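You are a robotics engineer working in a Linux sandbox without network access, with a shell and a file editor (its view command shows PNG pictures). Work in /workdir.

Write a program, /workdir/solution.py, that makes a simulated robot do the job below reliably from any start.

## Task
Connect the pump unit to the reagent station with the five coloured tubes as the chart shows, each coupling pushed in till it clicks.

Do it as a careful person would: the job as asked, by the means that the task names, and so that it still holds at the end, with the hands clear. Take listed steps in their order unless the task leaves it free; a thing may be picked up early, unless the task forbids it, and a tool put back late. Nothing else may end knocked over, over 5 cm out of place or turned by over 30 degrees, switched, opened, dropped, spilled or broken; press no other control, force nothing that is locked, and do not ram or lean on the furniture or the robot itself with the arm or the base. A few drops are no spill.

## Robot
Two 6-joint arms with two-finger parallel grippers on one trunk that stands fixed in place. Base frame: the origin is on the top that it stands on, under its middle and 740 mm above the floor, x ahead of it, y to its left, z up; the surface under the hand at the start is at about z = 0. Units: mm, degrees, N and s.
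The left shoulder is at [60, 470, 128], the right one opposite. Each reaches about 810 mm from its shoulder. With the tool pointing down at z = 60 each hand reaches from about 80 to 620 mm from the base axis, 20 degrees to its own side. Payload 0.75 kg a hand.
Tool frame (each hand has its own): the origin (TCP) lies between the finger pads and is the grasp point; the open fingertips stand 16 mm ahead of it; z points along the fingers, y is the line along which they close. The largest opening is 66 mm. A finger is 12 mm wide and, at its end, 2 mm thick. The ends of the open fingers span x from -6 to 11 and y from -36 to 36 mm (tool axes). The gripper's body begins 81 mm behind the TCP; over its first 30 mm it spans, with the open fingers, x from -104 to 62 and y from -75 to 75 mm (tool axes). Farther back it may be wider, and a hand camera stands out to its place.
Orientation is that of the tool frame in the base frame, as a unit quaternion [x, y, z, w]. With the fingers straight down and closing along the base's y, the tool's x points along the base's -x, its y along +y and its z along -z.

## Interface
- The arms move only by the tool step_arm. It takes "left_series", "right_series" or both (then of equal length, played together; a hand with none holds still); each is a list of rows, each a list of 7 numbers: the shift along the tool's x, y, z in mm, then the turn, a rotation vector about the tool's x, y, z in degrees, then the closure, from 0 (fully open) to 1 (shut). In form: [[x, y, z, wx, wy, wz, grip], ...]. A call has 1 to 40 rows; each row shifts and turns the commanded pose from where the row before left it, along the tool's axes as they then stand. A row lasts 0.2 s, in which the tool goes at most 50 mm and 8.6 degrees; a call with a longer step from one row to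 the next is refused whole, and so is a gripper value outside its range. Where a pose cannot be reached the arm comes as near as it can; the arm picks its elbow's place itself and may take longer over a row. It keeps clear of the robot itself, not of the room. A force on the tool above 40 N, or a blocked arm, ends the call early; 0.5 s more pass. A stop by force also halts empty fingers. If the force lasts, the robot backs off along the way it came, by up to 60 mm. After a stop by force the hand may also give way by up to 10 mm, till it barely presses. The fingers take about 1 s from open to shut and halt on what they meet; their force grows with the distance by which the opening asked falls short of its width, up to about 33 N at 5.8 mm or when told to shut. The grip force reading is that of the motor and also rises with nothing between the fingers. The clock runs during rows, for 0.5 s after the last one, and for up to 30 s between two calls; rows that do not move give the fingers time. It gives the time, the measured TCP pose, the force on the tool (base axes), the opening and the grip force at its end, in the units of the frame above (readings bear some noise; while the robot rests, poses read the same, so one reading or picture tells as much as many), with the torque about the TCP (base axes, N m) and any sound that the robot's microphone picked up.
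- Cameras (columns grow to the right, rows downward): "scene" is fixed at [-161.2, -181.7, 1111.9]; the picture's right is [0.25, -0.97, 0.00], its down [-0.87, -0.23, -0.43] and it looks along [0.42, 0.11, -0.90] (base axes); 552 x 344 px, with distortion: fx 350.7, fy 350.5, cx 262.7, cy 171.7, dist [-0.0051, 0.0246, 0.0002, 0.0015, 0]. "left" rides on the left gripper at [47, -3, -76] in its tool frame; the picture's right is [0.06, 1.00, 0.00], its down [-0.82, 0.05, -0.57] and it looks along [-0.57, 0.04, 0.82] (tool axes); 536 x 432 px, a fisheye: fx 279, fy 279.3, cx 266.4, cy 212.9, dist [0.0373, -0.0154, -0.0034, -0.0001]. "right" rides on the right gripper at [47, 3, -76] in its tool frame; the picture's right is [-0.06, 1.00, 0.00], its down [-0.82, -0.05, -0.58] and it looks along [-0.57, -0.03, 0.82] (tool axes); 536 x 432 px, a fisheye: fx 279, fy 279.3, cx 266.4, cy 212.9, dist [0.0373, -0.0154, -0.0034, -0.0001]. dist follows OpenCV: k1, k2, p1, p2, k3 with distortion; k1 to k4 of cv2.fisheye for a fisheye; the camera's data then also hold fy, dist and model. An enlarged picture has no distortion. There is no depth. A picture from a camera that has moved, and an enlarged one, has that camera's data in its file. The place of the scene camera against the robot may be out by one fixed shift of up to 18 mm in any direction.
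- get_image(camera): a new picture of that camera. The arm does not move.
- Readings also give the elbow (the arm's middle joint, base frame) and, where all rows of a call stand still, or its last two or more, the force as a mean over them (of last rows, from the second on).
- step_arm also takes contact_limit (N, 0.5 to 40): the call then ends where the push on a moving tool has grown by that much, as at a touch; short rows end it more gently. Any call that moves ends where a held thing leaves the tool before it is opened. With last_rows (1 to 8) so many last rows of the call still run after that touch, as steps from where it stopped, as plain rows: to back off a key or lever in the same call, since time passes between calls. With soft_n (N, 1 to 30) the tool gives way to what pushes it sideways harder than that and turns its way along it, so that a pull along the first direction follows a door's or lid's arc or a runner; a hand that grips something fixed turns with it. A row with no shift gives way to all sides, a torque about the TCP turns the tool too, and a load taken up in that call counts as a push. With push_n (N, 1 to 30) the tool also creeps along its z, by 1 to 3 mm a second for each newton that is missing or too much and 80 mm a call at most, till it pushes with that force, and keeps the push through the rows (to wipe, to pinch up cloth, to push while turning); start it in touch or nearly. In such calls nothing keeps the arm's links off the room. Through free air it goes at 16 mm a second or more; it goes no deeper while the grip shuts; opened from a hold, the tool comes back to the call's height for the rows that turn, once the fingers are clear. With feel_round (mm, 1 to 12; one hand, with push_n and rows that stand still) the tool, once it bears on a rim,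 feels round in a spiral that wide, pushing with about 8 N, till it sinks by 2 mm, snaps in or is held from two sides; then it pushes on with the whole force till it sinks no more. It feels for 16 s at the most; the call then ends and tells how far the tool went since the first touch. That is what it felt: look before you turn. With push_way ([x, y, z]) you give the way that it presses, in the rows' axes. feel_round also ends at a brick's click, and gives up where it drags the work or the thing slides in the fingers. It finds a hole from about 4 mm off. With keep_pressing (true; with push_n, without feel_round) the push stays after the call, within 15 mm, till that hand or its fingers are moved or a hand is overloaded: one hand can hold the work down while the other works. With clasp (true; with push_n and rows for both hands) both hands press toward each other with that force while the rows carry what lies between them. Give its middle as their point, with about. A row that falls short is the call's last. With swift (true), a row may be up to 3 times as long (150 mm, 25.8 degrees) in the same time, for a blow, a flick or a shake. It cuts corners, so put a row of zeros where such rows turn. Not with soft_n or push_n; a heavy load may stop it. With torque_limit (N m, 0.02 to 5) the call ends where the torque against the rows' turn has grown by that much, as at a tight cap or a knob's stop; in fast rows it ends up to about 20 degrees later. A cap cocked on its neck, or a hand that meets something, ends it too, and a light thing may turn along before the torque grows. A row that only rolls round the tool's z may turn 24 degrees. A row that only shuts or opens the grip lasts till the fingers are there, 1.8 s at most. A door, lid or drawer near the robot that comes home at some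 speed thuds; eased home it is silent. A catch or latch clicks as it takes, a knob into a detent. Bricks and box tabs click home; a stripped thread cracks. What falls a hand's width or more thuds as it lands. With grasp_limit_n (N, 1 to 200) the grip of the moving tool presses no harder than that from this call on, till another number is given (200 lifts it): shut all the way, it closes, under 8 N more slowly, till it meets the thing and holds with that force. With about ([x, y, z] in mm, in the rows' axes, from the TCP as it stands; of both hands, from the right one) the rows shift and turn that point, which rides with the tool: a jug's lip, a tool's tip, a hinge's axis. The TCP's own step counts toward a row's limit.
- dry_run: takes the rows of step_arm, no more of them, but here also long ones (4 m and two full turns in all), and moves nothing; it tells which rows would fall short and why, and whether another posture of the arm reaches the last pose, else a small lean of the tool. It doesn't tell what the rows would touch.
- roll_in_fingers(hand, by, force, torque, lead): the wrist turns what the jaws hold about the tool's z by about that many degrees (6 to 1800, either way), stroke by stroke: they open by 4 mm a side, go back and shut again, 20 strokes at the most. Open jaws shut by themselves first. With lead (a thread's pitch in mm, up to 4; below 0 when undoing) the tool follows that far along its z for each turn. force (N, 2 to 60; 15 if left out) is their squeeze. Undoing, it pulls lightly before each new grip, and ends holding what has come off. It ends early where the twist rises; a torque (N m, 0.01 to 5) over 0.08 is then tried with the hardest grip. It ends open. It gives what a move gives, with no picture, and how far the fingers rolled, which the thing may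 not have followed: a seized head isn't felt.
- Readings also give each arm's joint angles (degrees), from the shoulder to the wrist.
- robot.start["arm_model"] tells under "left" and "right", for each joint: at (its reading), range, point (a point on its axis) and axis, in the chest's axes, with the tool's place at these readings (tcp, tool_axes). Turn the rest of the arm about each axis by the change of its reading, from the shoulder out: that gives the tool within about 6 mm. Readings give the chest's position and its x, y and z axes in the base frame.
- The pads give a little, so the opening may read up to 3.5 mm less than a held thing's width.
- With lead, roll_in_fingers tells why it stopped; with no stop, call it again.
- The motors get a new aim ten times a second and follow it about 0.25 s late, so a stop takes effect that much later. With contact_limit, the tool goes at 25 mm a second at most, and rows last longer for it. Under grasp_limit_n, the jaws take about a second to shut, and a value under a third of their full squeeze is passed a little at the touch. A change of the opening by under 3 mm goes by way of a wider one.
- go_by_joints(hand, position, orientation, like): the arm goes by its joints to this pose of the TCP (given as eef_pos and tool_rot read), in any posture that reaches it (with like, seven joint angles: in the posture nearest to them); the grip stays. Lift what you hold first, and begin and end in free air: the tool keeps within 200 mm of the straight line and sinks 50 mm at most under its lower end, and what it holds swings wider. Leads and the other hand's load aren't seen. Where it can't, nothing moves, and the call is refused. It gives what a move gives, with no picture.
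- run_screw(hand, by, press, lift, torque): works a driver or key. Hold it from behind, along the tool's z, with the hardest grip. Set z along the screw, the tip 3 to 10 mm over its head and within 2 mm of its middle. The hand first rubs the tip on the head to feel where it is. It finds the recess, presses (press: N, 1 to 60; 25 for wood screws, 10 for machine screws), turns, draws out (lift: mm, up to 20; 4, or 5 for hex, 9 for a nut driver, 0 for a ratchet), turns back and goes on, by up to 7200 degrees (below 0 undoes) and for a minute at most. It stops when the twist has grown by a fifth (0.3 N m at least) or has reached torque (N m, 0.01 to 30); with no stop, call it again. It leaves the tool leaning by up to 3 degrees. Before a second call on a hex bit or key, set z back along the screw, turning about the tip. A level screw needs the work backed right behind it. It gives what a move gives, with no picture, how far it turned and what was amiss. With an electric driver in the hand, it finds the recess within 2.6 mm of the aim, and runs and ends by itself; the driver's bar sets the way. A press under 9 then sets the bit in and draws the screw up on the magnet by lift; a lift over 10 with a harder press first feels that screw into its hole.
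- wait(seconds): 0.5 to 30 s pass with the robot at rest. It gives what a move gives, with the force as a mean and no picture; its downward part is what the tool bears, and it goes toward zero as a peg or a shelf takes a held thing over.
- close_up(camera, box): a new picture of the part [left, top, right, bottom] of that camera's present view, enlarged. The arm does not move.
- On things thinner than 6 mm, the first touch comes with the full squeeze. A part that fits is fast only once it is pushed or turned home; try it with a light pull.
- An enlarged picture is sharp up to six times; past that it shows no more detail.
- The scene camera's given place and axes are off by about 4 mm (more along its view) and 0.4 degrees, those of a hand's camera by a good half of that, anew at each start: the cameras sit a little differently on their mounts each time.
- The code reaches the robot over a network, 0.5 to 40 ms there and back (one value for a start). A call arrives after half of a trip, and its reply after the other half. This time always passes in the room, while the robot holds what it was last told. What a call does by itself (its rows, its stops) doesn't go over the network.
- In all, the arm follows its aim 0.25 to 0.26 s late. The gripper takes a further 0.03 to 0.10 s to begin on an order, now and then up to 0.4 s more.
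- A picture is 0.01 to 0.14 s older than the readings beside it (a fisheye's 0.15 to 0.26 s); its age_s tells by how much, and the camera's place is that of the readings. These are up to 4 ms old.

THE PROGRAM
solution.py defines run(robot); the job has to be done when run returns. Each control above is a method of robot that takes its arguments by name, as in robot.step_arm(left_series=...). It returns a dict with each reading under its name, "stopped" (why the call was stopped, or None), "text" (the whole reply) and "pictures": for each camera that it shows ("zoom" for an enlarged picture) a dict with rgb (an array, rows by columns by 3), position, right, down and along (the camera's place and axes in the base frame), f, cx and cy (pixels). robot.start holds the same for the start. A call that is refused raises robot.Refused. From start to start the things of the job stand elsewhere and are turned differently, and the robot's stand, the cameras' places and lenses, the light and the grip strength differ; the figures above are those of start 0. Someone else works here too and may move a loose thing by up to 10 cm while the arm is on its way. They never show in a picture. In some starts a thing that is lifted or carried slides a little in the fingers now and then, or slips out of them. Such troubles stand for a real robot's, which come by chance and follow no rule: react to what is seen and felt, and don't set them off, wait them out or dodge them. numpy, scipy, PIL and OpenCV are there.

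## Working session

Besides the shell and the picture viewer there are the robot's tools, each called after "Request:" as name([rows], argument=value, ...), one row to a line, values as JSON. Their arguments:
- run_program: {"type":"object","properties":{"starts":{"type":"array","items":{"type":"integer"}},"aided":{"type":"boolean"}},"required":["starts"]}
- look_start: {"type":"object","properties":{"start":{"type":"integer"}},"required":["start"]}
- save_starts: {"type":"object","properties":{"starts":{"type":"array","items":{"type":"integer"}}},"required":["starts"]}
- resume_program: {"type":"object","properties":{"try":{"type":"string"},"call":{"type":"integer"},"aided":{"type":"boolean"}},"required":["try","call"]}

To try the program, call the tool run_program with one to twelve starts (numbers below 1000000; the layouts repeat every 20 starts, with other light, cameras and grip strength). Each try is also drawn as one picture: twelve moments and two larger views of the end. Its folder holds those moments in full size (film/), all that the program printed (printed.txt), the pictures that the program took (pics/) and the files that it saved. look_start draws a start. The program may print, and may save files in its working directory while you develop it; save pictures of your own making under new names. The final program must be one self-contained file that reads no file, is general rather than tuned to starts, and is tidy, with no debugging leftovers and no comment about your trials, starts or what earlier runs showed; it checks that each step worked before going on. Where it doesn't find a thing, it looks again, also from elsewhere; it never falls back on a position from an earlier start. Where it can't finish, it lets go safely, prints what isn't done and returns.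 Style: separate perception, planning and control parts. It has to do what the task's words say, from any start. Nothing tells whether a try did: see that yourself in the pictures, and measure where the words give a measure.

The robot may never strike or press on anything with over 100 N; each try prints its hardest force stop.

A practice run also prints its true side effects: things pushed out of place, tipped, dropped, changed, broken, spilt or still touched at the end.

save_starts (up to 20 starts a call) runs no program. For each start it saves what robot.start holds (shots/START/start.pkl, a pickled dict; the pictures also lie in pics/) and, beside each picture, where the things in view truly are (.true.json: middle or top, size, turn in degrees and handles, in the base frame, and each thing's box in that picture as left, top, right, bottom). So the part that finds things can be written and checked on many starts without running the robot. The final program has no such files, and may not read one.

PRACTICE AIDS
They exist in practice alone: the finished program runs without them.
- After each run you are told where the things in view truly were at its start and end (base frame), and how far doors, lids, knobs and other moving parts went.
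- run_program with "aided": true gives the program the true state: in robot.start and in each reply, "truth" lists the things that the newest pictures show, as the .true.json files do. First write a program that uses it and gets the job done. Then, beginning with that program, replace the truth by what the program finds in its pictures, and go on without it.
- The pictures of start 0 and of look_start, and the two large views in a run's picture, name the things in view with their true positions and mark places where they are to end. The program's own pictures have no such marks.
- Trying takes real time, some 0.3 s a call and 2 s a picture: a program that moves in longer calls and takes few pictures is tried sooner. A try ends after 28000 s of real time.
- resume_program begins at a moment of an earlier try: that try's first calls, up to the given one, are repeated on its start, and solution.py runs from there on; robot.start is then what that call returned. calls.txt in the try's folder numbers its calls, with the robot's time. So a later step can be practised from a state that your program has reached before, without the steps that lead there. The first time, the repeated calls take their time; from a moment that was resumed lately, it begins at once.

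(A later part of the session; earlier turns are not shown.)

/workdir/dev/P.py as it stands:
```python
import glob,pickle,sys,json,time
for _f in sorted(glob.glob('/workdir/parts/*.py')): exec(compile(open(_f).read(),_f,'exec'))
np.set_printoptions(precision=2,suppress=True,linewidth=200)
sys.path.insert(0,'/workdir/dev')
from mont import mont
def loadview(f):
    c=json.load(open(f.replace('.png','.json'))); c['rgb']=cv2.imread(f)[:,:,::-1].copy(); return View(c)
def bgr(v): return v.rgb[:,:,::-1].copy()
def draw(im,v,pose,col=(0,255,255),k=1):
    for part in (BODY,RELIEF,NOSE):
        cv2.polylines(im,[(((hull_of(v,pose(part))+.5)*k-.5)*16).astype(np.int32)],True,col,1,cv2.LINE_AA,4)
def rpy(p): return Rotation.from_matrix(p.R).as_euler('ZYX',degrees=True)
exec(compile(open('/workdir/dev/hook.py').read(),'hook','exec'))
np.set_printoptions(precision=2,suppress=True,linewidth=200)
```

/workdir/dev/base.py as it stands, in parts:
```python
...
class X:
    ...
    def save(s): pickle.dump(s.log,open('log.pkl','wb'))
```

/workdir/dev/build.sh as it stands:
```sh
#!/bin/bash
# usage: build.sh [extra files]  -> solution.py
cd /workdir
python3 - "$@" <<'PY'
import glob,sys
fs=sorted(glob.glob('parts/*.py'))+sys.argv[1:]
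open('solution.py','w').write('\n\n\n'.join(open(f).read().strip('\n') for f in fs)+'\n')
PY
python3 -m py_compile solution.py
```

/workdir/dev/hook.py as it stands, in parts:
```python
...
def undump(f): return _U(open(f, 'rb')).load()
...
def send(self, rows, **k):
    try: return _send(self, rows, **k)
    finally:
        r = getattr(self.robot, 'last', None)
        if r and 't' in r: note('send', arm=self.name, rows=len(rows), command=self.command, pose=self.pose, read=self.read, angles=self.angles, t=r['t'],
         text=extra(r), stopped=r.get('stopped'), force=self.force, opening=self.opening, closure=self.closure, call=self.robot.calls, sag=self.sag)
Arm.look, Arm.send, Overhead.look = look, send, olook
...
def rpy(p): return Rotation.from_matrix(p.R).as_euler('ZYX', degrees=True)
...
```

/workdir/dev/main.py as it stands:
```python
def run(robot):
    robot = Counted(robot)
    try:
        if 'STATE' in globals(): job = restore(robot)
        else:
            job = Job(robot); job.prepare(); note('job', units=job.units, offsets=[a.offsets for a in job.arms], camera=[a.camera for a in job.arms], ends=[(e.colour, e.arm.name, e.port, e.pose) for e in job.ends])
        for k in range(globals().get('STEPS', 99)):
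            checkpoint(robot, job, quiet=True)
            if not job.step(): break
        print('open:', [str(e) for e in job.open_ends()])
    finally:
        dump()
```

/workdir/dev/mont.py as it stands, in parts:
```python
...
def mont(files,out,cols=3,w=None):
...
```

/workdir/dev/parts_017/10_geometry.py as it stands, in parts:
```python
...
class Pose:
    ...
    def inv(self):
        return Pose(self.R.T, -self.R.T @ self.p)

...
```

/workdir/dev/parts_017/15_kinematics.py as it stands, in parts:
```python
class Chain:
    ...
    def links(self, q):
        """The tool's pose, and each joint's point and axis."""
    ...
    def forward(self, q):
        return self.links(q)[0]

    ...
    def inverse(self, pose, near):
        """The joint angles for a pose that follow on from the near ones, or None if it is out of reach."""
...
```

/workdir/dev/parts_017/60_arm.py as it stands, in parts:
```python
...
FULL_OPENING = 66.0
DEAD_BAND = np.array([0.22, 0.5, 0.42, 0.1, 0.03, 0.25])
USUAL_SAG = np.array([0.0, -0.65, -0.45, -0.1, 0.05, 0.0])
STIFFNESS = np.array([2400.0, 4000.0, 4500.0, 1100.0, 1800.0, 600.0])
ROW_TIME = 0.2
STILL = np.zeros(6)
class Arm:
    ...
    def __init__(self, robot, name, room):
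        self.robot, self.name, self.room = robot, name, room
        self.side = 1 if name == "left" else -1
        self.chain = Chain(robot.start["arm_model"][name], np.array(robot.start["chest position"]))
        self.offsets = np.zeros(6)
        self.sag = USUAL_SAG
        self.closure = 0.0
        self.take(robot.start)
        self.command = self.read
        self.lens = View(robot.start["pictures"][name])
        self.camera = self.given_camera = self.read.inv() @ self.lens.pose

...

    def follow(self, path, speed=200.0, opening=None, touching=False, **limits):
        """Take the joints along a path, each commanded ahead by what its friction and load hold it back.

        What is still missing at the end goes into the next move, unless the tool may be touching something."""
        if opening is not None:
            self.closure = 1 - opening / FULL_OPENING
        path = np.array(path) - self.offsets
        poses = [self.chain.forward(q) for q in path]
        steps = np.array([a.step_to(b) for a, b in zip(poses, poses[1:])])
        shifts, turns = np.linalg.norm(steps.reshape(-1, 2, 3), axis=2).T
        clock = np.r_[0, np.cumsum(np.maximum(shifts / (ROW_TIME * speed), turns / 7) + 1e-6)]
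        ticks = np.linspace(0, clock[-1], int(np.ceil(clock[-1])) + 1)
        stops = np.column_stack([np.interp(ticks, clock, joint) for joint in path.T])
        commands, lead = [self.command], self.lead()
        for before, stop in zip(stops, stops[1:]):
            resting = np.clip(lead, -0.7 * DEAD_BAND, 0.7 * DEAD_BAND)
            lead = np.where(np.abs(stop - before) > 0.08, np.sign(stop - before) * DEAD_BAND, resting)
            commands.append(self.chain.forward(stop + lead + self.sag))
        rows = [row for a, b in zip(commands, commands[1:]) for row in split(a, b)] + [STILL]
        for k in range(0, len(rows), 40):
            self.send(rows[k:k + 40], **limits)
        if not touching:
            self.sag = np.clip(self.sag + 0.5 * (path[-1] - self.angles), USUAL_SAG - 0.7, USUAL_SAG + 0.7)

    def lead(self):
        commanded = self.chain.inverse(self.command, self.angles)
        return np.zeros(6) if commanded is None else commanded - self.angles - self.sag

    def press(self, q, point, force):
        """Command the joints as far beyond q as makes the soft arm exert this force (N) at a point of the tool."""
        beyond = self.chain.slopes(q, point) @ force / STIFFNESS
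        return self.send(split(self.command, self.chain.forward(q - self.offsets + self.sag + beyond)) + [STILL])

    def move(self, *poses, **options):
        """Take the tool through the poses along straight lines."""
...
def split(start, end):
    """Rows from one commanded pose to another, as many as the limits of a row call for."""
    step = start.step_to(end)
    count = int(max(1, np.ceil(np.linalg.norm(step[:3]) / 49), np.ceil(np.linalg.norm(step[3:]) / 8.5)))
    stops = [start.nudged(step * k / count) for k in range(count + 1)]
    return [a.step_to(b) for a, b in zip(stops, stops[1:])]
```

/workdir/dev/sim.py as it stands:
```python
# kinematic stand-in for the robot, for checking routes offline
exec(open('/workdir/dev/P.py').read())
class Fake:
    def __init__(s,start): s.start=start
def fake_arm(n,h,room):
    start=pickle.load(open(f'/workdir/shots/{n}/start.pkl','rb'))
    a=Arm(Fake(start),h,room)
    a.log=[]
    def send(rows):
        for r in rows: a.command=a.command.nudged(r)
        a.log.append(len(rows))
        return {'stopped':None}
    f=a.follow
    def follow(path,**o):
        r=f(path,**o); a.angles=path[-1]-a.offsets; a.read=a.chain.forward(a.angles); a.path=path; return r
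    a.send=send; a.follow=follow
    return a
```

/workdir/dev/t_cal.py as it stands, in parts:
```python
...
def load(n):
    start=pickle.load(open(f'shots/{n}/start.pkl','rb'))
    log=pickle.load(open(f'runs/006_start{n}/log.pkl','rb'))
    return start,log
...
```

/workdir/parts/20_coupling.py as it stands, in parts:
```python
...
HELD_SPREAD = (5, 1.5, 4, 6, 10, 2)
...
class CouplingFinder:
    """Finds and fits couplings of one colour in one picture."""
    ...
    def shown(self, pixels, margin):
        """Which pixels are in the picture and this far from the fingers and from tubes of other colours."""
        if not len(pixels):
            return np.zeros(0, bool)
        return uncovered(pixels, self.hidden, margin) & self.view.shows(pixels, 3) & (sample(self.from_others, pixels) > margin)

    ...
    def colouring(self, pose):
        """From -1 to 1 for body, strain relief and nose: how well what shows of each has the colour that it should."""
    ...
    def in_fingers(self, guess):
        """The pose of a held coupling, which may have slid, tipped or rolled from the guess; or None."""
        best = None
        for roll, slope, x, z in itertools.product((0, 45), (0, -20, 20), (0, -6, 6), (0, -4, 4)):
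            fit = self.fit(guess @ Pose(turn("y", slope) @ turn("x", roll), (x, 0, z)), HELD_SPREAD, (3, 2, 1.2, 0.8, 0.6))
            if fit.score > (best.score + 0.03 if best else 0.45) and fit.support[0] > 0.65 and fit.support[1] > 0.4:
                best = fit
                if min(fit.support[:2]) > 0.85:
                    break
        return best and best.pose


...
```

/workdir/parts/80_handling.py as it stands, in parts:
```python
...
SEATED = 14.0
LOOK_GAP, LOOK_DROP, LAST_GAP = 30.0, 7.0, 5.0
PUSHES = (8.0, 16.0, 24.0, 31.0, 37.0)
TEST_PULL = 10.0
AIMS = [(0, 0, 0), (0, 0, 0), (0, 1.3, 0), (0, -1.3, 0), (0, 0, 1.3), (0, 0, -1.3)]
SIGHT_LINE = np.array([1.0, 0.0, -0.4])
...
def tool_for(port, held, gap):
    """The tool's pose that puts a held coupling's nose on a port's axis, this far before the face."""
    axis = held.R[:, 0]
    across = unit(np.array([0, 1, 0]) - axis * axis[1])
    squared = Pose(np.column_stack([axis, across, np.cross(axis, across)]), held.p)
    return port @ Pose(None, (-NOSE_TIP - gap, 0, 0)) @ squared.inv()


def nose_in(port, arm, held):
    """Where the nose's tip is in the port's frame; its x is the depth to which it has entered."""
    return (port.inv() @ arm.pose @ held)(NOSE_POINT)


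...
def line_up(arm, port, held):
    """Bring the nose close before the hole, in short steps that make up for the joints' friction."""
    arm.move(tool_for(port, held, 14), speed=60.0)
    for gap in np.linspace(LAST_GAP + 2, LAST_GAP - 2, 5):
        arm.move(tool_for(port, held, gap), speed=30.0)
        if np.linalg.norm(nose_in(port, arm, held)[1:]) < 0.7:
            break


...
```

```bash
cd /workdir && cat > dev/t24.py <<'E'
exec(open('/workdir/dev/sim.py').read())
np.set_printoptions(precision=3,suppress=True,linewidth=220)
D=[]
for k,run in enumerate(sorted(glob.glob('runs/01[67]_*'))):
    L=undump(run+'/log.pkl'); n=int(run.split('start')[1])%20
    ch={h:fake_arm(n,h,None).chain for h in ('left','right')}; prev={}; push=False
    for e in L:
        if e['kind']=='push': push=True
        if e['kind']=='pushed': push=False
        if e['kind']=='send':
            C=ch[e['arm']]; c=C.inverse(e['command'],e['angles']); p=prev.get(e['arm']); prev[e['arm']]=e['angles']
            if p is None or c is None or push or e['rows']>6 or e['pose'].p[2]<35 or e['stopped']: continue
            tool,pts,axes=C.links(e['angles'])
            lev=lambda P: np.einsum('ij,ij->i',axes,np.cross(P-pts,[0,0,-1.]))/1000
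            D.append(np.r_[2*k+(e['arm']=='left'),c-e['angles'],e['angles']-p,lev(pts[2]),lev(pts[4]),lev(tool.p)])
D=np.array(D); np.save('v/D.npy',D); print(D.shape)
E
python3 dev/t24.py; cat > dev/t25.py <<'E'
import numpy as np
np.set_printoptions(precision=3,suppress=True,linewidth=220)
D=np.load('v/D.npy'); g=D[:,0]; E,dq,le,lw,lt=[D[:,1+6*i:7+6*i] for i in range(5)]
for j in range(6):
    m=np.abs(dq[:,j])>0.5; s=np.sign(dq[m,j]); y=E[m,j]
    def fit(X,name):
        X=np.column_stack(X); w=np.ones(len(y))
        for _ in range(5):
            b=np.linalg.lstsq(X*w[:,None],y*w,rcond=None)[0]; r=y-X@b; w=1/np.sqrt(1+(r/.3)**2)
        per=np.array([np.median(r[g[m]==k]) for k in np.unique(g[m])])
        print(j,name,m.sum(),b,'rms',r.std().round(3),'mad',(1.48*np.median(abs(r))).round(3),'per-arm',per.std().round(3))
    one=np.ones(m.sum())
    fit([one,s],'const')
    fit([one,lt[m,j],s,s*abs(lt[m,j])],'tcp  ')
    if j in(1,2): fit([one,lw[m,j],s,s*abs(lw[m,j])],'wrist'); fit([one,lw[m,j],lt[m,j],s,s*abs(lw[m,j])],'both ')
E
python3 dev/t25.py
```

```text
(2616, 31)
0 const 1436 [-0.022  0.3  ] rms 0.223 mad 0.177 per-arm 0.075
0 tcp   1436 [-0.022  0.     0.3    0.   ] rms 0.223 mad 0.177 per-arm 0.075
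1 const 1748 [-0.713  0.482] rms 0.333 mad 0.309 per-arm 0.149
1 tcp   1748 [-0.019 -2.119  0.227  0.883] rms 0.251 mad 0.223 per-arm 0.09
1 wrist 1748 [ 0.214 -2.877  0.081  1.306] rms 0.201 mad 0.179 per-arm 0.083
1 both  1748 [ 0.248 -2.418 -0.548  0.082  1.322] rms 0.198 mad 0.18 per-arm 0.08
2 const 1795 [-0.504  0.452] rms 0.26 mad 0.236 per-arm 0.118
2 tcp   1795 [-0.259 -0.977  0.408  0.134] rms 0.251 mad 0.222 per-arm 0.113
2 wrist 1795 [-0.093 -1.711  0.362  0.335] rms 0.256 mad 0.234 per-arm 0.116
2 both  1795 [-0.163 -0.405 -0.963  0.241  0.827] rms 0.251 mad 0.223 per-arm 0.11
3 const 1547 [-0.18  0.11] rms 0.29 mad 0.248 per-arm 0.081
3 tcp   1547 [-0.017 -2.332  0.084  0.506] rms 0.276 mad 0.216 per-arm 0.06
4 const 1704 [0.064 0.116] rms 0.237 mad 0.231 per-arm 0.054
4 tcp   1704 [-0.006 -1.642  0.083  0.531] rms 0.222 mad 0.215 per-arm 0.042
5 const 1959 [0.008 0.294] rms 0.377 mad 0.312 per-arm 0.124
5 tcp   1959 [   0.01  -850.427    0.287  411.205] rms 0.376 mad 0.308 per-arm 0.12
```

```bash
cd /workdir && cat >> dev/t25.py <<'E'
print()
for j in range(6):
    m=np.abs(dq[:,j])>0.5; s=np.sign(dq[m,j]); y=E[m,j]; one=np.ones(m.sum()); l=(.75*lw+.25*lt)[m,j]*(j not in(0,5))
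    fit([one,l,s,s*abs(l)],'load ')
E
python3 dev/t25.py | tail -6
```

```text
0 load  1436 [-0.022  0.     0.3    0.   ] rms 0.223 mad 0.177 per-arm 0.075
1 load  1748 [ 0.248 -2.973  0.069  1.359] rms 0.199 mad 0.177 per-arm 0.083
2 load  1795 [ 0.073 -2.368  0.291  0.599] rms 0.251 mad 0.225 per-arm 0.112
3 load  1547 [-0.017 -9.329  0.084  2.014] rms 0.276 mad 0.216 per-arm 0.06
4 load  1704 [-0.006 -6.569  0.083  2.123] rms 0.222 mad 0.215 per-arm 0.042
5 load  1959 [0.008 0.    0.294 0.   ] rms 0.377 mad 0.312 per-arm 0.124
```

```bash
cd /workdir && python3 - <<'E'
def sub(p,old,new):
    s=open(p).read(); assert old in s,(p,old); open(p,'w').write(s.replace(old,new))
p='parts/60_arm.py'
sub(p,'''DEAD_BAND = np.array([0.22, 0.5, 0.42, 0.1, 0.03, 0.25])
USUAL_SAG = np.array([0.0, -0.65, -0.45, -0.1, 0.05, 0.0])
''','''# For each joint, in degrees: a fixed part, and a part for each metre of the lever that the arm's weight has on it.
SAG = np.array([[0.0, 0.25, 0.07, 0.0, 0.0, 0.0], [0.0, -3.0, -2.4, -9.3, -6.6, 0.0]])
DEAD_BAND = np.array([[0.25, 0.07, 0.29, 0.08, 0.04, 0.26], [0.0, 1.35, 0.6, 2.0, 2.0, 0.0]])
''')
sub(p,"        self.sag = USUAL_SAG\n","        self.trim = np.zeros(6)\n")
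sub(p,'''    def follow(self, path,''','''    def drag(self, angles):
        """By how much each joint hangs behind its command under the arm's weight, and how far friction adds to that."""
        tool, points, axes = self.chain.links(angles)
        levers = -np.cross(axes, 0.75 * points[4] + 0.25 * tool.p - points)[:, 2] / 1000
        return SAG[0] + SAG[1] * levers + self.trim, DEAD_BAND[0] + DEAD_BAND[1] * np.abs(levers)

    def follow(self, path,''')
sub(p,'''            resting = np.clip(lead, -0.7 * DEAD_BAND, 0.7 * DEAD_BAND)
            lead = np.where(np.abs(stop - before) > 0.08, np.sign(stop - before) * DEAD_BAND, resting)
            commands.append(self.chain.forward(stop + lead + self.sag))
''','''            sag, band = self.drag(stop)
            lead = np.where(np.abs(stop - before) > 0.08, np.sign(stop - before) * band, np.clip(lead, -0.7 * band, 0.7 * band))
            commands.append(self.chain.forward(stop + lead + sag))
''')
sub(p,"self.sag = np.clip(self.sag + 0.5 * (path[-1] - self.angles), USUAL_SAG - 0.7, USUAL_SAG + 0.7)","self.trim = np.clip(self.trim + 0.3 * (path[-1] - self.angles), -0.6, 0.6)")
sub(p,"commanded - self.angles - self.sag","commanded - self.angles - self.drag(self.angles)[0]")
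sub(p,'''        return self.send(split(self.command, self.chain.forward(q - self.offsets + self.sag + beyond)) + [STILL])
''','''        angles = q - self.offsets
        return self.send(split(self.command, self.chain.forward(angles + self.drag(angles)[0] + beyond)) + [STILL])
''')
sub('dev/hook.py','sag=self.sag','sag=self.trim')
p='parts/20_coupling.py'
sub(p,'''            if fit.score > (best.score + 0.03 if best else 0.45) and fit.support[0] > 0.65 and fit.support[1] > 0.4:
                best = fit
                if min(fit.support[:2]) > 0.85:
''','''            support = fit.found[:2].sum() / max(fit.shown[:2].sum(), 1)
            if fit.score > (best.score + 0.03 if best else 0.4) and support > 0.7:
                best = fit
                if support > 0.88:
''')
p='parts/80_handling.py'
sub(p,'''    for gap in np.linspace(LAST_GAP + 2, LAST_GAP - 2, 5):
        arm.move(tool_for(port, held, gap), speed=30.0)
        if np.linalg.norm(nose_in(port, arm, held)[1:]) < 0.7:
            break
''','''    for gap in (7.0, 4.0, 3.5, 3.0, 2.5, 2.0):
        arm.move(tool_for(port, held, gap), speed=30.0)
        if gap < 5 and np.linalg.norm(nose_in(port, arm, held)[1:]) < 0.7:
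            break
''')
sub(p,"LOOK_GAP, LOOK_DROP, LAST_GAP = 30.0, 7.0, 5.0","LOOK_GAP, LOOK_DROP = 30.0, 7.0")
sub(p,"AIMS = [(0, 0, 0), (0, 0, 0), (0, 1.3, 0), (0, -1.3, 0), (0, 0, 1.3), (0, 0, -1.3)]","AIMS = [(0, 0, 0), (0, 0, 0), (0, 0, -1), (0, 0, 1), (0, 1, 0), (0, -1, 0)]")
E
cat > dev/t26.py <<'E'
exec(open('/workdir/dev/P.py').read())
np.set_printoptions(precision=2,suppress=True,linewidth=220)
ims=[]
for run,calls in (('017_start2',(329,331)),('017_start6',(134,136)),('016_start9',(64,66,77))):
    L=undump('runs/'+run+'/log.pkl')
    for e in L:
        if e['kind']=='view': v=e['view']; c=e['call']
        if 'fit' in e['kind'] and c in calls:
            F=CouplingFinder(v,e['args'][0]); p=F.in_fingers(e['args'][1][0]); im=bgr(v)
            if p: draw(im,v,p); f=F.fit(p,HELD_SPREAD,(.8,.6,.6)); print(run,c,f.score,f.support,f.shown,rpy(v.tool.inv()@p),F.colouring(p))
            ims.append(im[::-1,::-1].copy())
mont(ims,'v/a.png',7,200)
E
python3 dev/t26.py
```

```text
017_start2 329 0.7842907310997931 [1. 0. 0.] [36  0  0] [-179.86  -52.74  179.46] [1. 1. 0.]
017_start2 331 0.7889547799882157 [1. 0. 0.] [36  0  0] [179.71 -53.01 179.81] [1. 1. 0.]
017_start6 134 0.7590020590371235 [1. 0. 0.] [35  0  0] [-179.96  -46.   -179.44] [0.98 1.   0.  ]
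017_start6 136 0.7640761510267025 [1. 0. 0.] [36  0  0] [-179.84  -46.51 -179.78] [0.98 1.   0.  ]
```

View /workdir/v/a.png

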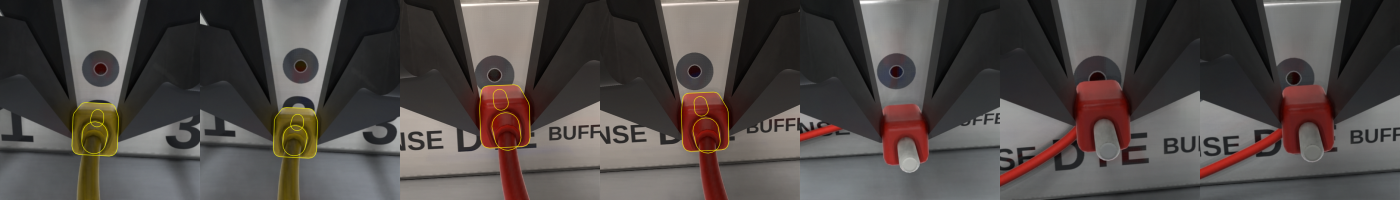

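```bash
cd /workdir && dev/build.sh dev/hook.py dev/main.py && rm -rf dev/parts_018 && cp -r parts dev/parts_018
```

```text
(no output)
```

Request:
run_program(starts=[0,5,7,9,11,17,18,19])

```text
start 0: the program ran to its end; ended at 728 s after 496 calls; force stops 0; side effects: none; picture: runs/018_start0/film.png
truly, at the start (base frame, mm): blue tube middle [233.0, -37.0, 4.0]; blue coupling middle [172.0, 240.0, 8.0], turned -78.0 degrees; blue coupling middle [272.0, -320.0, 8.0], turned -178.0 degrees; green tube middle [236.0, 158.0, 5.0]; green coupling middle [173.0, 439.0, 8.0], turned -76.0 degrees; green coupling middle [298.0, -123.0, 8.0], turned -77.0 degrees; red tube middle [280.0, 75.0, 3.0]; red coupling middle [295.0, 363.0, 8.0], turned 17.0 degrees; red coupling middle [270.0, -212.0, 8.0], turned 11.0 degrees; yellow tube middle [95.0, 64.0, 3.0]; yellow coupling middle [89.0, 352.0, 8.0], turned -63.0 degrees; yellow coupling middle [102.0, -224.0, 8.0], turned -106.0 degrees; black tube middle [208.0, 77.0, 3.0]; black coupling middle [269.0, 358.0, 8.0], turned 51.0 degrees; black coupling middle [154.0, -205.0, 8.0], turned -77.0 degrees
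truly, at the end (base frame, mm): blue tube middle [168.0, 61.0, 29.0]; blue coupling middle [297.0, 210.0, 60.0], turned -68.0 degrees; blue coupling middle [297.0, -2.0, 60.0], turned -172.0 degrees; green tube middle [182.0, 125.0, 31.0]; green coupling middle [298.0, 318.0, 60.0], turned 94.0 degrees; green coupling middle [297.0, -56.0, 60.0], turned 113.0 degrees; red tube middle [158.0, -1.0, 25.0]; red coupling middle [298.0, 102.0, 60.0], turned 70.0 degrees; red coupling middle [298.0, -110.0, 60.0], turned 131.0 degrees; yellow tube middle [198.0, 50.0, 44.0]; yellow coupling middle [298.0, 264.0, 60.0], turned 79.0 degrees; yellow coupling middle [297.0, -164.0, 60.0], turned 63.0 degrees; black tube middle [189.0, -15.0, 26.0]; black coupling middle [297.0, 156.0, 60.0], turned -148.0 degrees; black coupling middle [297.0, -218.0, 60.0], turned 79.0 degrees
Trouble with the black coupling for the pump: stopped in row 5 (left hand): the force on the tool changed by as much as was asked; the commanded pose now lies on the row's line, as far along as the tool got
Trouble with the black coupling for the station: it is no longer where the fingers are coming down
open: []

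start 5: the program ran to its end; ended at 602 s after 392 calls; force stops 0; side effects: none; picture: runs/018_start5/film.png
truly, at the start (base frame, mm): blue tube middle [318.0, 64.0, 3.0]; blue coupling middle [325.0, 352.0, 8.0], turned -91.0 degrees; blue coupling middle [311.0, -224.0, 8.0], turned -99.0 degrees; green tube middle [156.0, 71.0, 3.0]; green coupling middle [99.0, 352.0, 8.0], turned -83.0 degrees; green coupling middle [232.0, -205.0, 8.0], turned 4.0 degrees; red tube middle [360.0, -36.0, 4.0]; red coupling middle [337.0, 251.0, 8.0], turned 77.0 degrees; red coupling middle [400.0, -321.0, 9.0], turned -79.0 degrees; yellow tube middle [195.0, -50.0, 4.0]; yellow coupling middle [180.0, 235.0, 8.0], turned -178.0 degrees; yellow coupling middle [176.0, -336.0, 8.0], turned 119.0 degrees; black tube middle [383.0, -144.0, 3.0]; black coupling middle [388.0, 143.0, 8.0], turned -76.0 degrees; black coupling middle [353.0, -430.0, 8.0], turned -40.0 degrees
truly, at the end (base frame, mm): blue tube middle [259.0, 14.0, 24.0]; blue coupling middle [398.0, 110.0, 60.0], turned 6.0 degrees; blue coupling middle [398.0, -102.0, 60.0], turned 120.0 degrees; green tube middle [281.0, 26.0, 35.0]; green coupling middle [397.0, 218.0, 60.0], turned 77.0 degrees; green coupling middle [398.0, -156.0, 60.0], turned -173.0 degrees; red tube middle [281.0, -49.0, 28.0]; red coupling middle [398.0, 2.0, 60.0], turned 37.0 degrees; red coupling middle [397.0, -210.0, 60.0], turned 96.0 degrees; yellow tube middle [298.0, -50.0, 43.0]; yellow coupling middle [398.0, 164.0, 60.0], turned 54.0 degrees; yellow coupling middle [398.0, -264.0, 60.0], turned 102.0 degrees; black tube middle [282.0, -133.0, 29.0]; black coupling middle [398.0, 56.0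, 60.0], turned 68.0 degrees; black coupling middle [398.0, -318.0, 60.0], turned 168.0 degrees
Trouble with the black coupling for the pump: the fingers missed it
open: []

start 7: the program ran to its end; ended at 581 s after 423 calls; force stops 0; side effects: none; picture: runs/018_start7/film.png
truly, at the start (base frame, mm): blue tube middle [241.0, 41.0, 3.0]; blue coupling middle [212.0, 327.0, 8.0], turned -84.0 degrees; blue coupling middle [270.0, -246.0, 8.0], turned -92.0 degrees; green tube middle [162.0, 22.0, 3.0]; green coupling middle [161.0, 310.0, 8.0], turned -62.0 degrees; green coupling middle [162.0, -266.0, 8.0], turned -69.0 degrees; red tube middle [307.0, 17.0, 7.0]; red coupling middle [323.0, 303.0, 8.0], turned 172.0 degrees; red coupling middle [346.0, -267.0, 8.0], turned 10.0 degrees; yellow tube middle [77.0, 24.0, 3.0]; yellow coupling middle [101.0, 311.0, 8.0], turned -69.0 degrees; yellow coupling middle [53.0, -263.0, 8.0], turned -112.0 degrees; black tube middle [323.0, -59.0, 3.0]; black coupling middle [342.0, 227.0, 8.0], turned 33.0 degrees; black coupling middle [317.0, -345.0, 8.0], turned -121.0 degrees
truly, at the end (base frame, mm): blue tube middle [209.0, 0.0, 25.0]; blue coupling middle [347.0, 110.0, 60.0], turned 19.0 degrees; blue coupling middle [348.0, -102.0, 60.0], turned 106.0 degrees; green tube middle [230.0, 30.0, 36.0]; green coupling middle [348.0, 218.0, 60.0], turned 110.0 degrees; green coupling middle [348.0, -156.0, 60.0], turned 127.0 degrees; red tube middle [226.0, -59.0, 26.0]; red coupling middle [348.0, 2.0, 60.0], turned 89.0 degrees; red coupling middle [347.0, -210.0, 60.0], turned 89.0 degrees; yellow tube middle [246.0, -49.0, 44.0]; yellow coupling middle [347.0, 164.0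, 60.0], turned -66.0 degrees; yellow coupling middle [347.0, -264.0, 60.0], turned -111.0 degrees; black tube middle [231.0, -132.0, 28.0]; black coupling middle [347.0, 56.0, 60.0], turned 19.0 degrees; black coupling middle [347.0, -318.0, 60.0], turned 174.0 degrees
Trouble with the red coupling for the station: the fingers missed it
open: []

start 9: the program crashed; ended at 1142 s after 729 calls; force stops 2, the hardest at 46 N; side effects: none; picture: runs/018_start9/film.png
truly, at the start (base frame, mm): blue tube middle [268.0, 58.0, 5.0]; blue coupling middle [296.0, 344.0, 8.0], turned -6.0 degrees; blue coupling middle [190.0, -216.0, 8.0], turned 155.0 degrees; green tube middle [218.0, -135.0, 4.0]; green coupling middle [229.0, 152.0, 8.0], turned 29.0 degrees; green coupling middle [229.0, -422.0, 8.0], turned -87.0 degrees; red tube middle [208.0, 64.0, 4.0]; red coupling middle [157.0, 347.0, 8.0], turned 134.0 degrees; red coupling middle [265.0, -218.0, 9.0], turned -75.0 degrees; yellow tube middle [70.0, -12.0, 3.0]; yellow coupling middle [114.0, 271.0, 8.0], turned 69.0 degrees; yellow coupling middle [33.0, -297.0, 8.0], turned -34.0 degrees; black tube middle [92.0, 60.0, 4.0]; black coupling middle [13.0, 336.0, 8.0], turned -47.0 degrees; black coupling middle [146.0, -222.0, 8.0], turned -56.0 degrees
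truly, at the end (base frame, mm): blue tube middle [188.0, -13.0, 26.0]; blue coupling middle [298.0, 110.0, 60.0], turned -90.0 degrees; blue coupling middle [298.0, -102.0, 60.0], turned -34.0 degrees; green tube middle [191.0, 16.0, 23.0]; green coupling middle [298.0, 218.0, 60.0], turned 53.0 degrees; green coupling middle [298.0, -156.0, 60.0], turned 152.0 degrees; red tube middle [188.0, -51.0, 26.0]; red coupling middle [298.0, 2.0, 60.0], turned 45.0 degrees; red coupling middle [297.0, -210.0, 60.0], turned 127.0 degrees; yellow tube middle [200.0, -48.0, 37.0]; yellow coupling middle [297.0, 164.0, 60.0], turned 70.0 degrees; yellow coupling middle [298.0, -264.0, 60.0], turned -108.0 degrees; black tube middle [210.0, -112.0, 39.0]; black coupling middle [297.0, 56.0, 60.0], turned -167.0 degrees; black coupling middle [296.0, -318.0, 60.0], turned 118.0 degrees
Trouble with the blue coupling for the pump: stopped in row 11 (left hand): the force on the tool passed its limit at 46 N (the readings are from after the stop); the commanded pose is now the measured one
Trouble with the blue coupling for the station: it is not to be seen where it lay
Trouble with the blue coupling for the station: stopped in row 3 (right hand): the force on the tool passed its limit at 40 N (the readings are from after the stop); the commanded pose is now the measured one
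Trouble with the black coupling for the pump: it is not to be seen where it lay
Trouble with the black coupling for the pump: three grasps have not got it into its port
Trouble with the black coupling for the pump: three grasps have not got it into its port
Trouble with the blue coupling for the station: three grasps have not got it into its port
Trouble with the black coupling for the pump: it is not to be seen where it lay
Traceback (most recent call last):
  File "solution.py", line 1819, in run
    if not job.step(): break
           ~~~~~~~~^^
  File "solution.py", line 1738, in step
    elif self.inspect():
         ~~~~~~~~~~~~^^
  File "solution.py", line 1725, in inspect
    out += [end for end in self.ends if end.arm is arm and end.plugged and not self.sits_in_port(end, view)]
                                                                               ~~~~~~~~~~~~~~~~~^^^^^^^^^^^
  File "solution.py", line 1713, in sits_in_port
    end.arm.travel(end.port @ hand_pose((-70, aside * end.arm.side, 70), 0, 25), opening=FULL_OPENING)
    ~~~~~~~~~~~~~~^^^^^^^^^^^^^^^^^^^^^^^^^^^^^^^^^^^^^^^^^^^^^^^^^^^^^^^^^^^^^^^^^^^^^^^^^^^^^^^^^^^^
  File "solution.py", line 1189, in travel
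    raise Blocked(f"the {self.name} arm does not reach {pose.p.round()}")
<run_path>.Blocked: the right arm does not reach [ 236. -320.  133.]

start 11: the program ran to its end; ended at 541 s after 401 calls; force stops 0; side effects: none; picture: runs/018_start11/film.png
truly, at the start (base frame, mm): blue tube middle [290.0, -81.0, 3.0]; blue coupling middle [251.0, 204.0, 8.0], turned -84.0 degrees; blue coupling middle [330.0, -366.0, 8.0], turned -94.0 degrees; green tube middle [197.0, -102.0, 3.0]; green coupling middle [158.0, 183.0, 8.0], turned -30.0 degrees; green coupling middle [239.0, -386.0, 8.0], turned -90.0 degrees; red tube middle [315.0, 2.0, 3.0]; red coupling middle [298.0, 289.0, 8.0], turned -42.0 degrees; red coupling middle [332.0, -286.0, 8.0], turned -43.0 degrees; yellow tube middle [107.0, 51.0, 3.0]; yellow coupling middle [140.0, 337.0, 8.0], turned -71.0 degrees; yellow coupling middle [74.0, -235.0, 8.0], turned -114.0 degrees; black tube middle [222.0, 47.0, 3.0]; black coupling middle [223.0, 335.0, 8.0], turned 30.0 degrees; black coupling middle [226.0, -241.0, 8.0], turned 101.0 degrees
truly, at the end (base frame, mm): blue tube middle [223.0, 22.0, 31.0]; blue coupling middle [347.0, 160.0, 60.0], turned -91.0 degrees; blue coupling middle [345.0, -52.0, 60.0], turned 75.0 degrees; green tube middle [241.0, 54.0, 40.0]; green coupling middle [347.0, 267.0, 60.0], turned -85.0 degrees; green coupling middle [347.0, -106.0, 60.0], turned 91.0 degrees; red tube middle [213.0, -18.0, 27.0]; red coupling middle [347.0, 52.0, 60.0], turned 57.0 degrees; red coupling middle [347.0, -160.0, 60.0], turned 131.0 degrees; yellow tube middle [246.0, -3.0, 44.0]; yellow coupling middle [347.0, 214.0, 60.0], turned 138.0 degrees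; yellow coupling middle [347.0, -214.0, 60.0], turned -49.0 degrees; black tube middle [231.0, -78.0, 30.0]; black coupling middle [347.0, 106.0, 60.0], turned 122.0 degrees; black coupling middle [347.0, -268.0, 60.0], turned -81.0 degrees
open: []

start 17: the program ran to its end; ended at 865 s after 706 calls; force stops 1, the hardest at 40 N; side effects: none; picture: runs/018_start17/film.png
truly, at the start (base frame, mm): blue tube middle [204.0, 33.0, 3.0]; blue coupling middle [160.0, 318.0, 8.0], turned -81.0 degrees; blue coupling middle [248.0, -252.0, 8.0], turned -89.0 degrees; green tube middle [171.0, -120.0, 3.0]; green coupling middle [154.0, 167.0, 8.0], turned -58.0 degrees; green coupling middle [189.0, -408.0, 8.0], turned -66.0 degrees; red tube middle [297.0, -99.0, 3.0]; red coupling middle [285.0, 188.0, 8.0], turned 11.0 degrees; red coupling middle [323.0, -384.0, 8.0], turned 151.0 degrees; yellow tube middle [113.0, 3.0, 3.0]; yellow coupling middle [82.0, 290.0, 8.0], turned -58.0 degrees; yellow coupling middle [145.0, -283.0, 8.0], turned -100.0 degrees; black tube middle [331.0, 14.0, 3.0]; black coupling middle [339.0, 302.0, 8.0], turned 42.0 degrees; black coupling middle [337.0, -273.0, 8.0], turned 116.0 degrees
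truly, at the end (base frame, mm): blue tube middle [207.0, 10.0, 26.0]; blue coupling middle [348.0, 110.0, 60.0], turned 111.0 degrees; blue coupling middle [347.0, -102.0, 60.0], turned 88.0 degrees; green tube middle [230.0, 29.0, 35.0]; green coupling middle [347.0, 218.0, 60.0], turned 110.0 degrees; green coupling middle [347.0, -156.0, 60.0], turned 86.0 degrees; red tube middle [206.0, -102.0, 26.0]; red coupling middle [347.0, 2.0, 60.0], turned 64.0 degrees; red coupling middle [348.0, -210.0, 60.0], turned 163.0 degrees; yellow tube middle [247.0, -51.0, 43.0]; yellow coupling middle [348.0, 164.0, 60.0], turned -170.0 degrees; yellow coupling middle [348.0, -264.0, 60.0], turned -76.0 degrees; black tube middle [234.0, -134.0, 26.0]; black coupling middle [347.0, 56.0, 60.0], turned 89.0 degrees; black coupling middle [347.0, -318.0, 60.0], turned 120.0 degrees
Trouble with the green coupling for the station: stopped in row 2 (right hand): the force on the tool passed its limit at 40 N (the readings are from after the stop); the commanded pose is now the measured one
open: []

start 18: the program ran to its end; ended at 517 s after 393 calls; force stops 1, the hardest at 47 N; side effects: none; picture: runs/018_start18/film.png
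truly, at the start (base frame, mm): blue tube middle [313.0, 26.0, 3.0]; blue coupling middle [328.0, 313.0, 8.0], turned -93.0 degrees; blue coupling middle [299.0, -262.0, 8.0], turned -101.0 degrees; green tube middle [195.0, 60.0, 4.0]; green coupling middle [256.0, 340.0, 8.0], turned -1.0 degrees; green coupling middle [149.0, -222.0, 8.0], turned 144.0 degrees; red tube middle [365.0, 16.0, 4.0]; red coupling middle [363.0, 303.0, 8.0], turned -178.0 degrees; red coupling middle [371.0, -271.0, 8.0], turned -179.0 degrees; yellow tube middle [180.0, 51.0, 4.0]; yellow coupling middle [185.0, 337.0, 8.0], turned -14.0 degrees; yellow coupling middle [195.0, -236.0, 8.0], turned -176.0 degrees; black tube middle [342.0, -133.0, 5.0]; black coupling middle [388.0, 150.0, 9.0], turned -104.0 degrees; black coupling middle [317.0, -420.0, 8.0], turned 24.0 degrees
truly, at the end (base frame, mm): blue tube middle [258.0, -15.0, 25.0]; blue coupling middle [397.0, 110.0, 60.0], turned 88.0 degrees; blue coupling middle [397.0, -102.0, 60.0], turned 84.0 degrees; green tube middle [282.0, 32.0, 31.0]; green coupling middle [397.0, 218.0, 60.0], turned 42.0 degrees; green coupling middle [398.0, -156.0, 60.0], turned -129.0 degrees; red tube middle [306.0, -42.0, 33.0]; red coupling middle [398.0, 2.0, 60.0], turned -95.0 degrees; red coupling middle [397.0, -210.0, 60.0], turned 136.0 degrees; yellow tube middle [301.0, -52.0, 33.0]; yellow coupling middle [398.0, 164.0, 60.0], turned 144.0 degrees; yellow coupling middle [397.0, -264.0, 60.0], turned -144.0 degrees; black tube middle [293.0, -122.0, 51.0]; black coupling middle [396.0, 56.0, 60.0], turned -32.0 degrees; black coupling middle [397.0, -318.0, 60.0], turned -88.0 degrees
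Trouble with the blue coupling for the station: it is not to be seen where it lay
Trouble with the blue coupling for the station: stopped in row 8 (right hand): the force on the tool passed its limit at 47 N (the readings are from after the stop); the commanded pose is now the measured one
open: []

start 19: the program ran to its end; ended at 924 s after 648 calls; force stops 0; side effects: none; picture: runs/018_start19/film.png
truly, at the start (base frame, mm): blue tube middle [325.0, -150.0, 3.0]; blue coupling middle [337.0, 138.0, 8.0], turned -93.0 degrees; blue coupling middle [312.0, -438.0, 8.0], turned -102.0 degrees; green tube middle [152.0, 53.0, 3.0]; green coupling middle [152.0, 341.0, 8.0], turned -62.0 degrees; green coupling middle [153.0, -235.0, 8.0], turned -69.0 degrees; red tube middle [296.0, -67.0, 3.0]; red coupling middle [305.0, 221.0, 8.0], turned -49.0 degrees; red coupling middle [286.0, -355.0, 8.0], turned -50.0 degrees; yellow tube middle [59.0, 12.0, 3.0]; yellow coupling middle [39.0, 299.0, 8.0], turned -60.0 degrees; yellow coupling middle [79.0, -275.0, 8.0], turned -103.0 degrees; black tube middle [221.0, -103.0, 3.0]; black coupling middle [204.0, 185.0, 8.0], turned -58.0 degrees; black coupling middle [238.0, -391.0, 8.0], turned -66.0 degrees
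truly, at the end (base frame, mm): blue tube middle [233.0, -24.0, 29.0]; blue coupling middle [348.0, 110.0, 60.0], turned 56.0 degrees; blue coupling middle [348.0, -102.0, 60.0], turned 158.0 degrees; green tube middle [237.0, 36.0, 34.0]; green coupling middle [348.0, 218.0, 60.0], turned 59.0 degrees; green coupling middle [348.0, -156.0, 60.0], turned 101.0 degrees; red tube middle [213.0, -83.0, 24.0]; red coupling middle [348.0, 2.0, 60.0], turned 37.0 degrees; red coupling middle [347.0, -210.0, 60.0], turned -90.0 degrees; yellow tube middle [250.0, -45.0, 39.0]; yellow coupling middle [348.0, 164.0, 60.0], turned -126.0 degrees; yellow coupling middle [347.0, -263.0, 60.0], turned 126.0 degrees; black tube middle [233.0, -122.0, 32.0]; black coupling middle [347.0, 56.0, 60.0], turned 14.0 degrees; black coupling middle [347.0, -318.0, 60.0], turned -161.0 degrees
Trouble with the yellow coupling for the pump: three grasps have not got it into its port
Trouble with the yellow coupling for the pump: three grasps have not got it into its port
Trouble with the yellow coupling for the pump: three grasps have not got it into its port
Trouble with the yellow coupling for the pump: three grasps have not got it into its port
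Trouble with the yellow coupling for the pump: three grasps have not got it into its port
open: []
```

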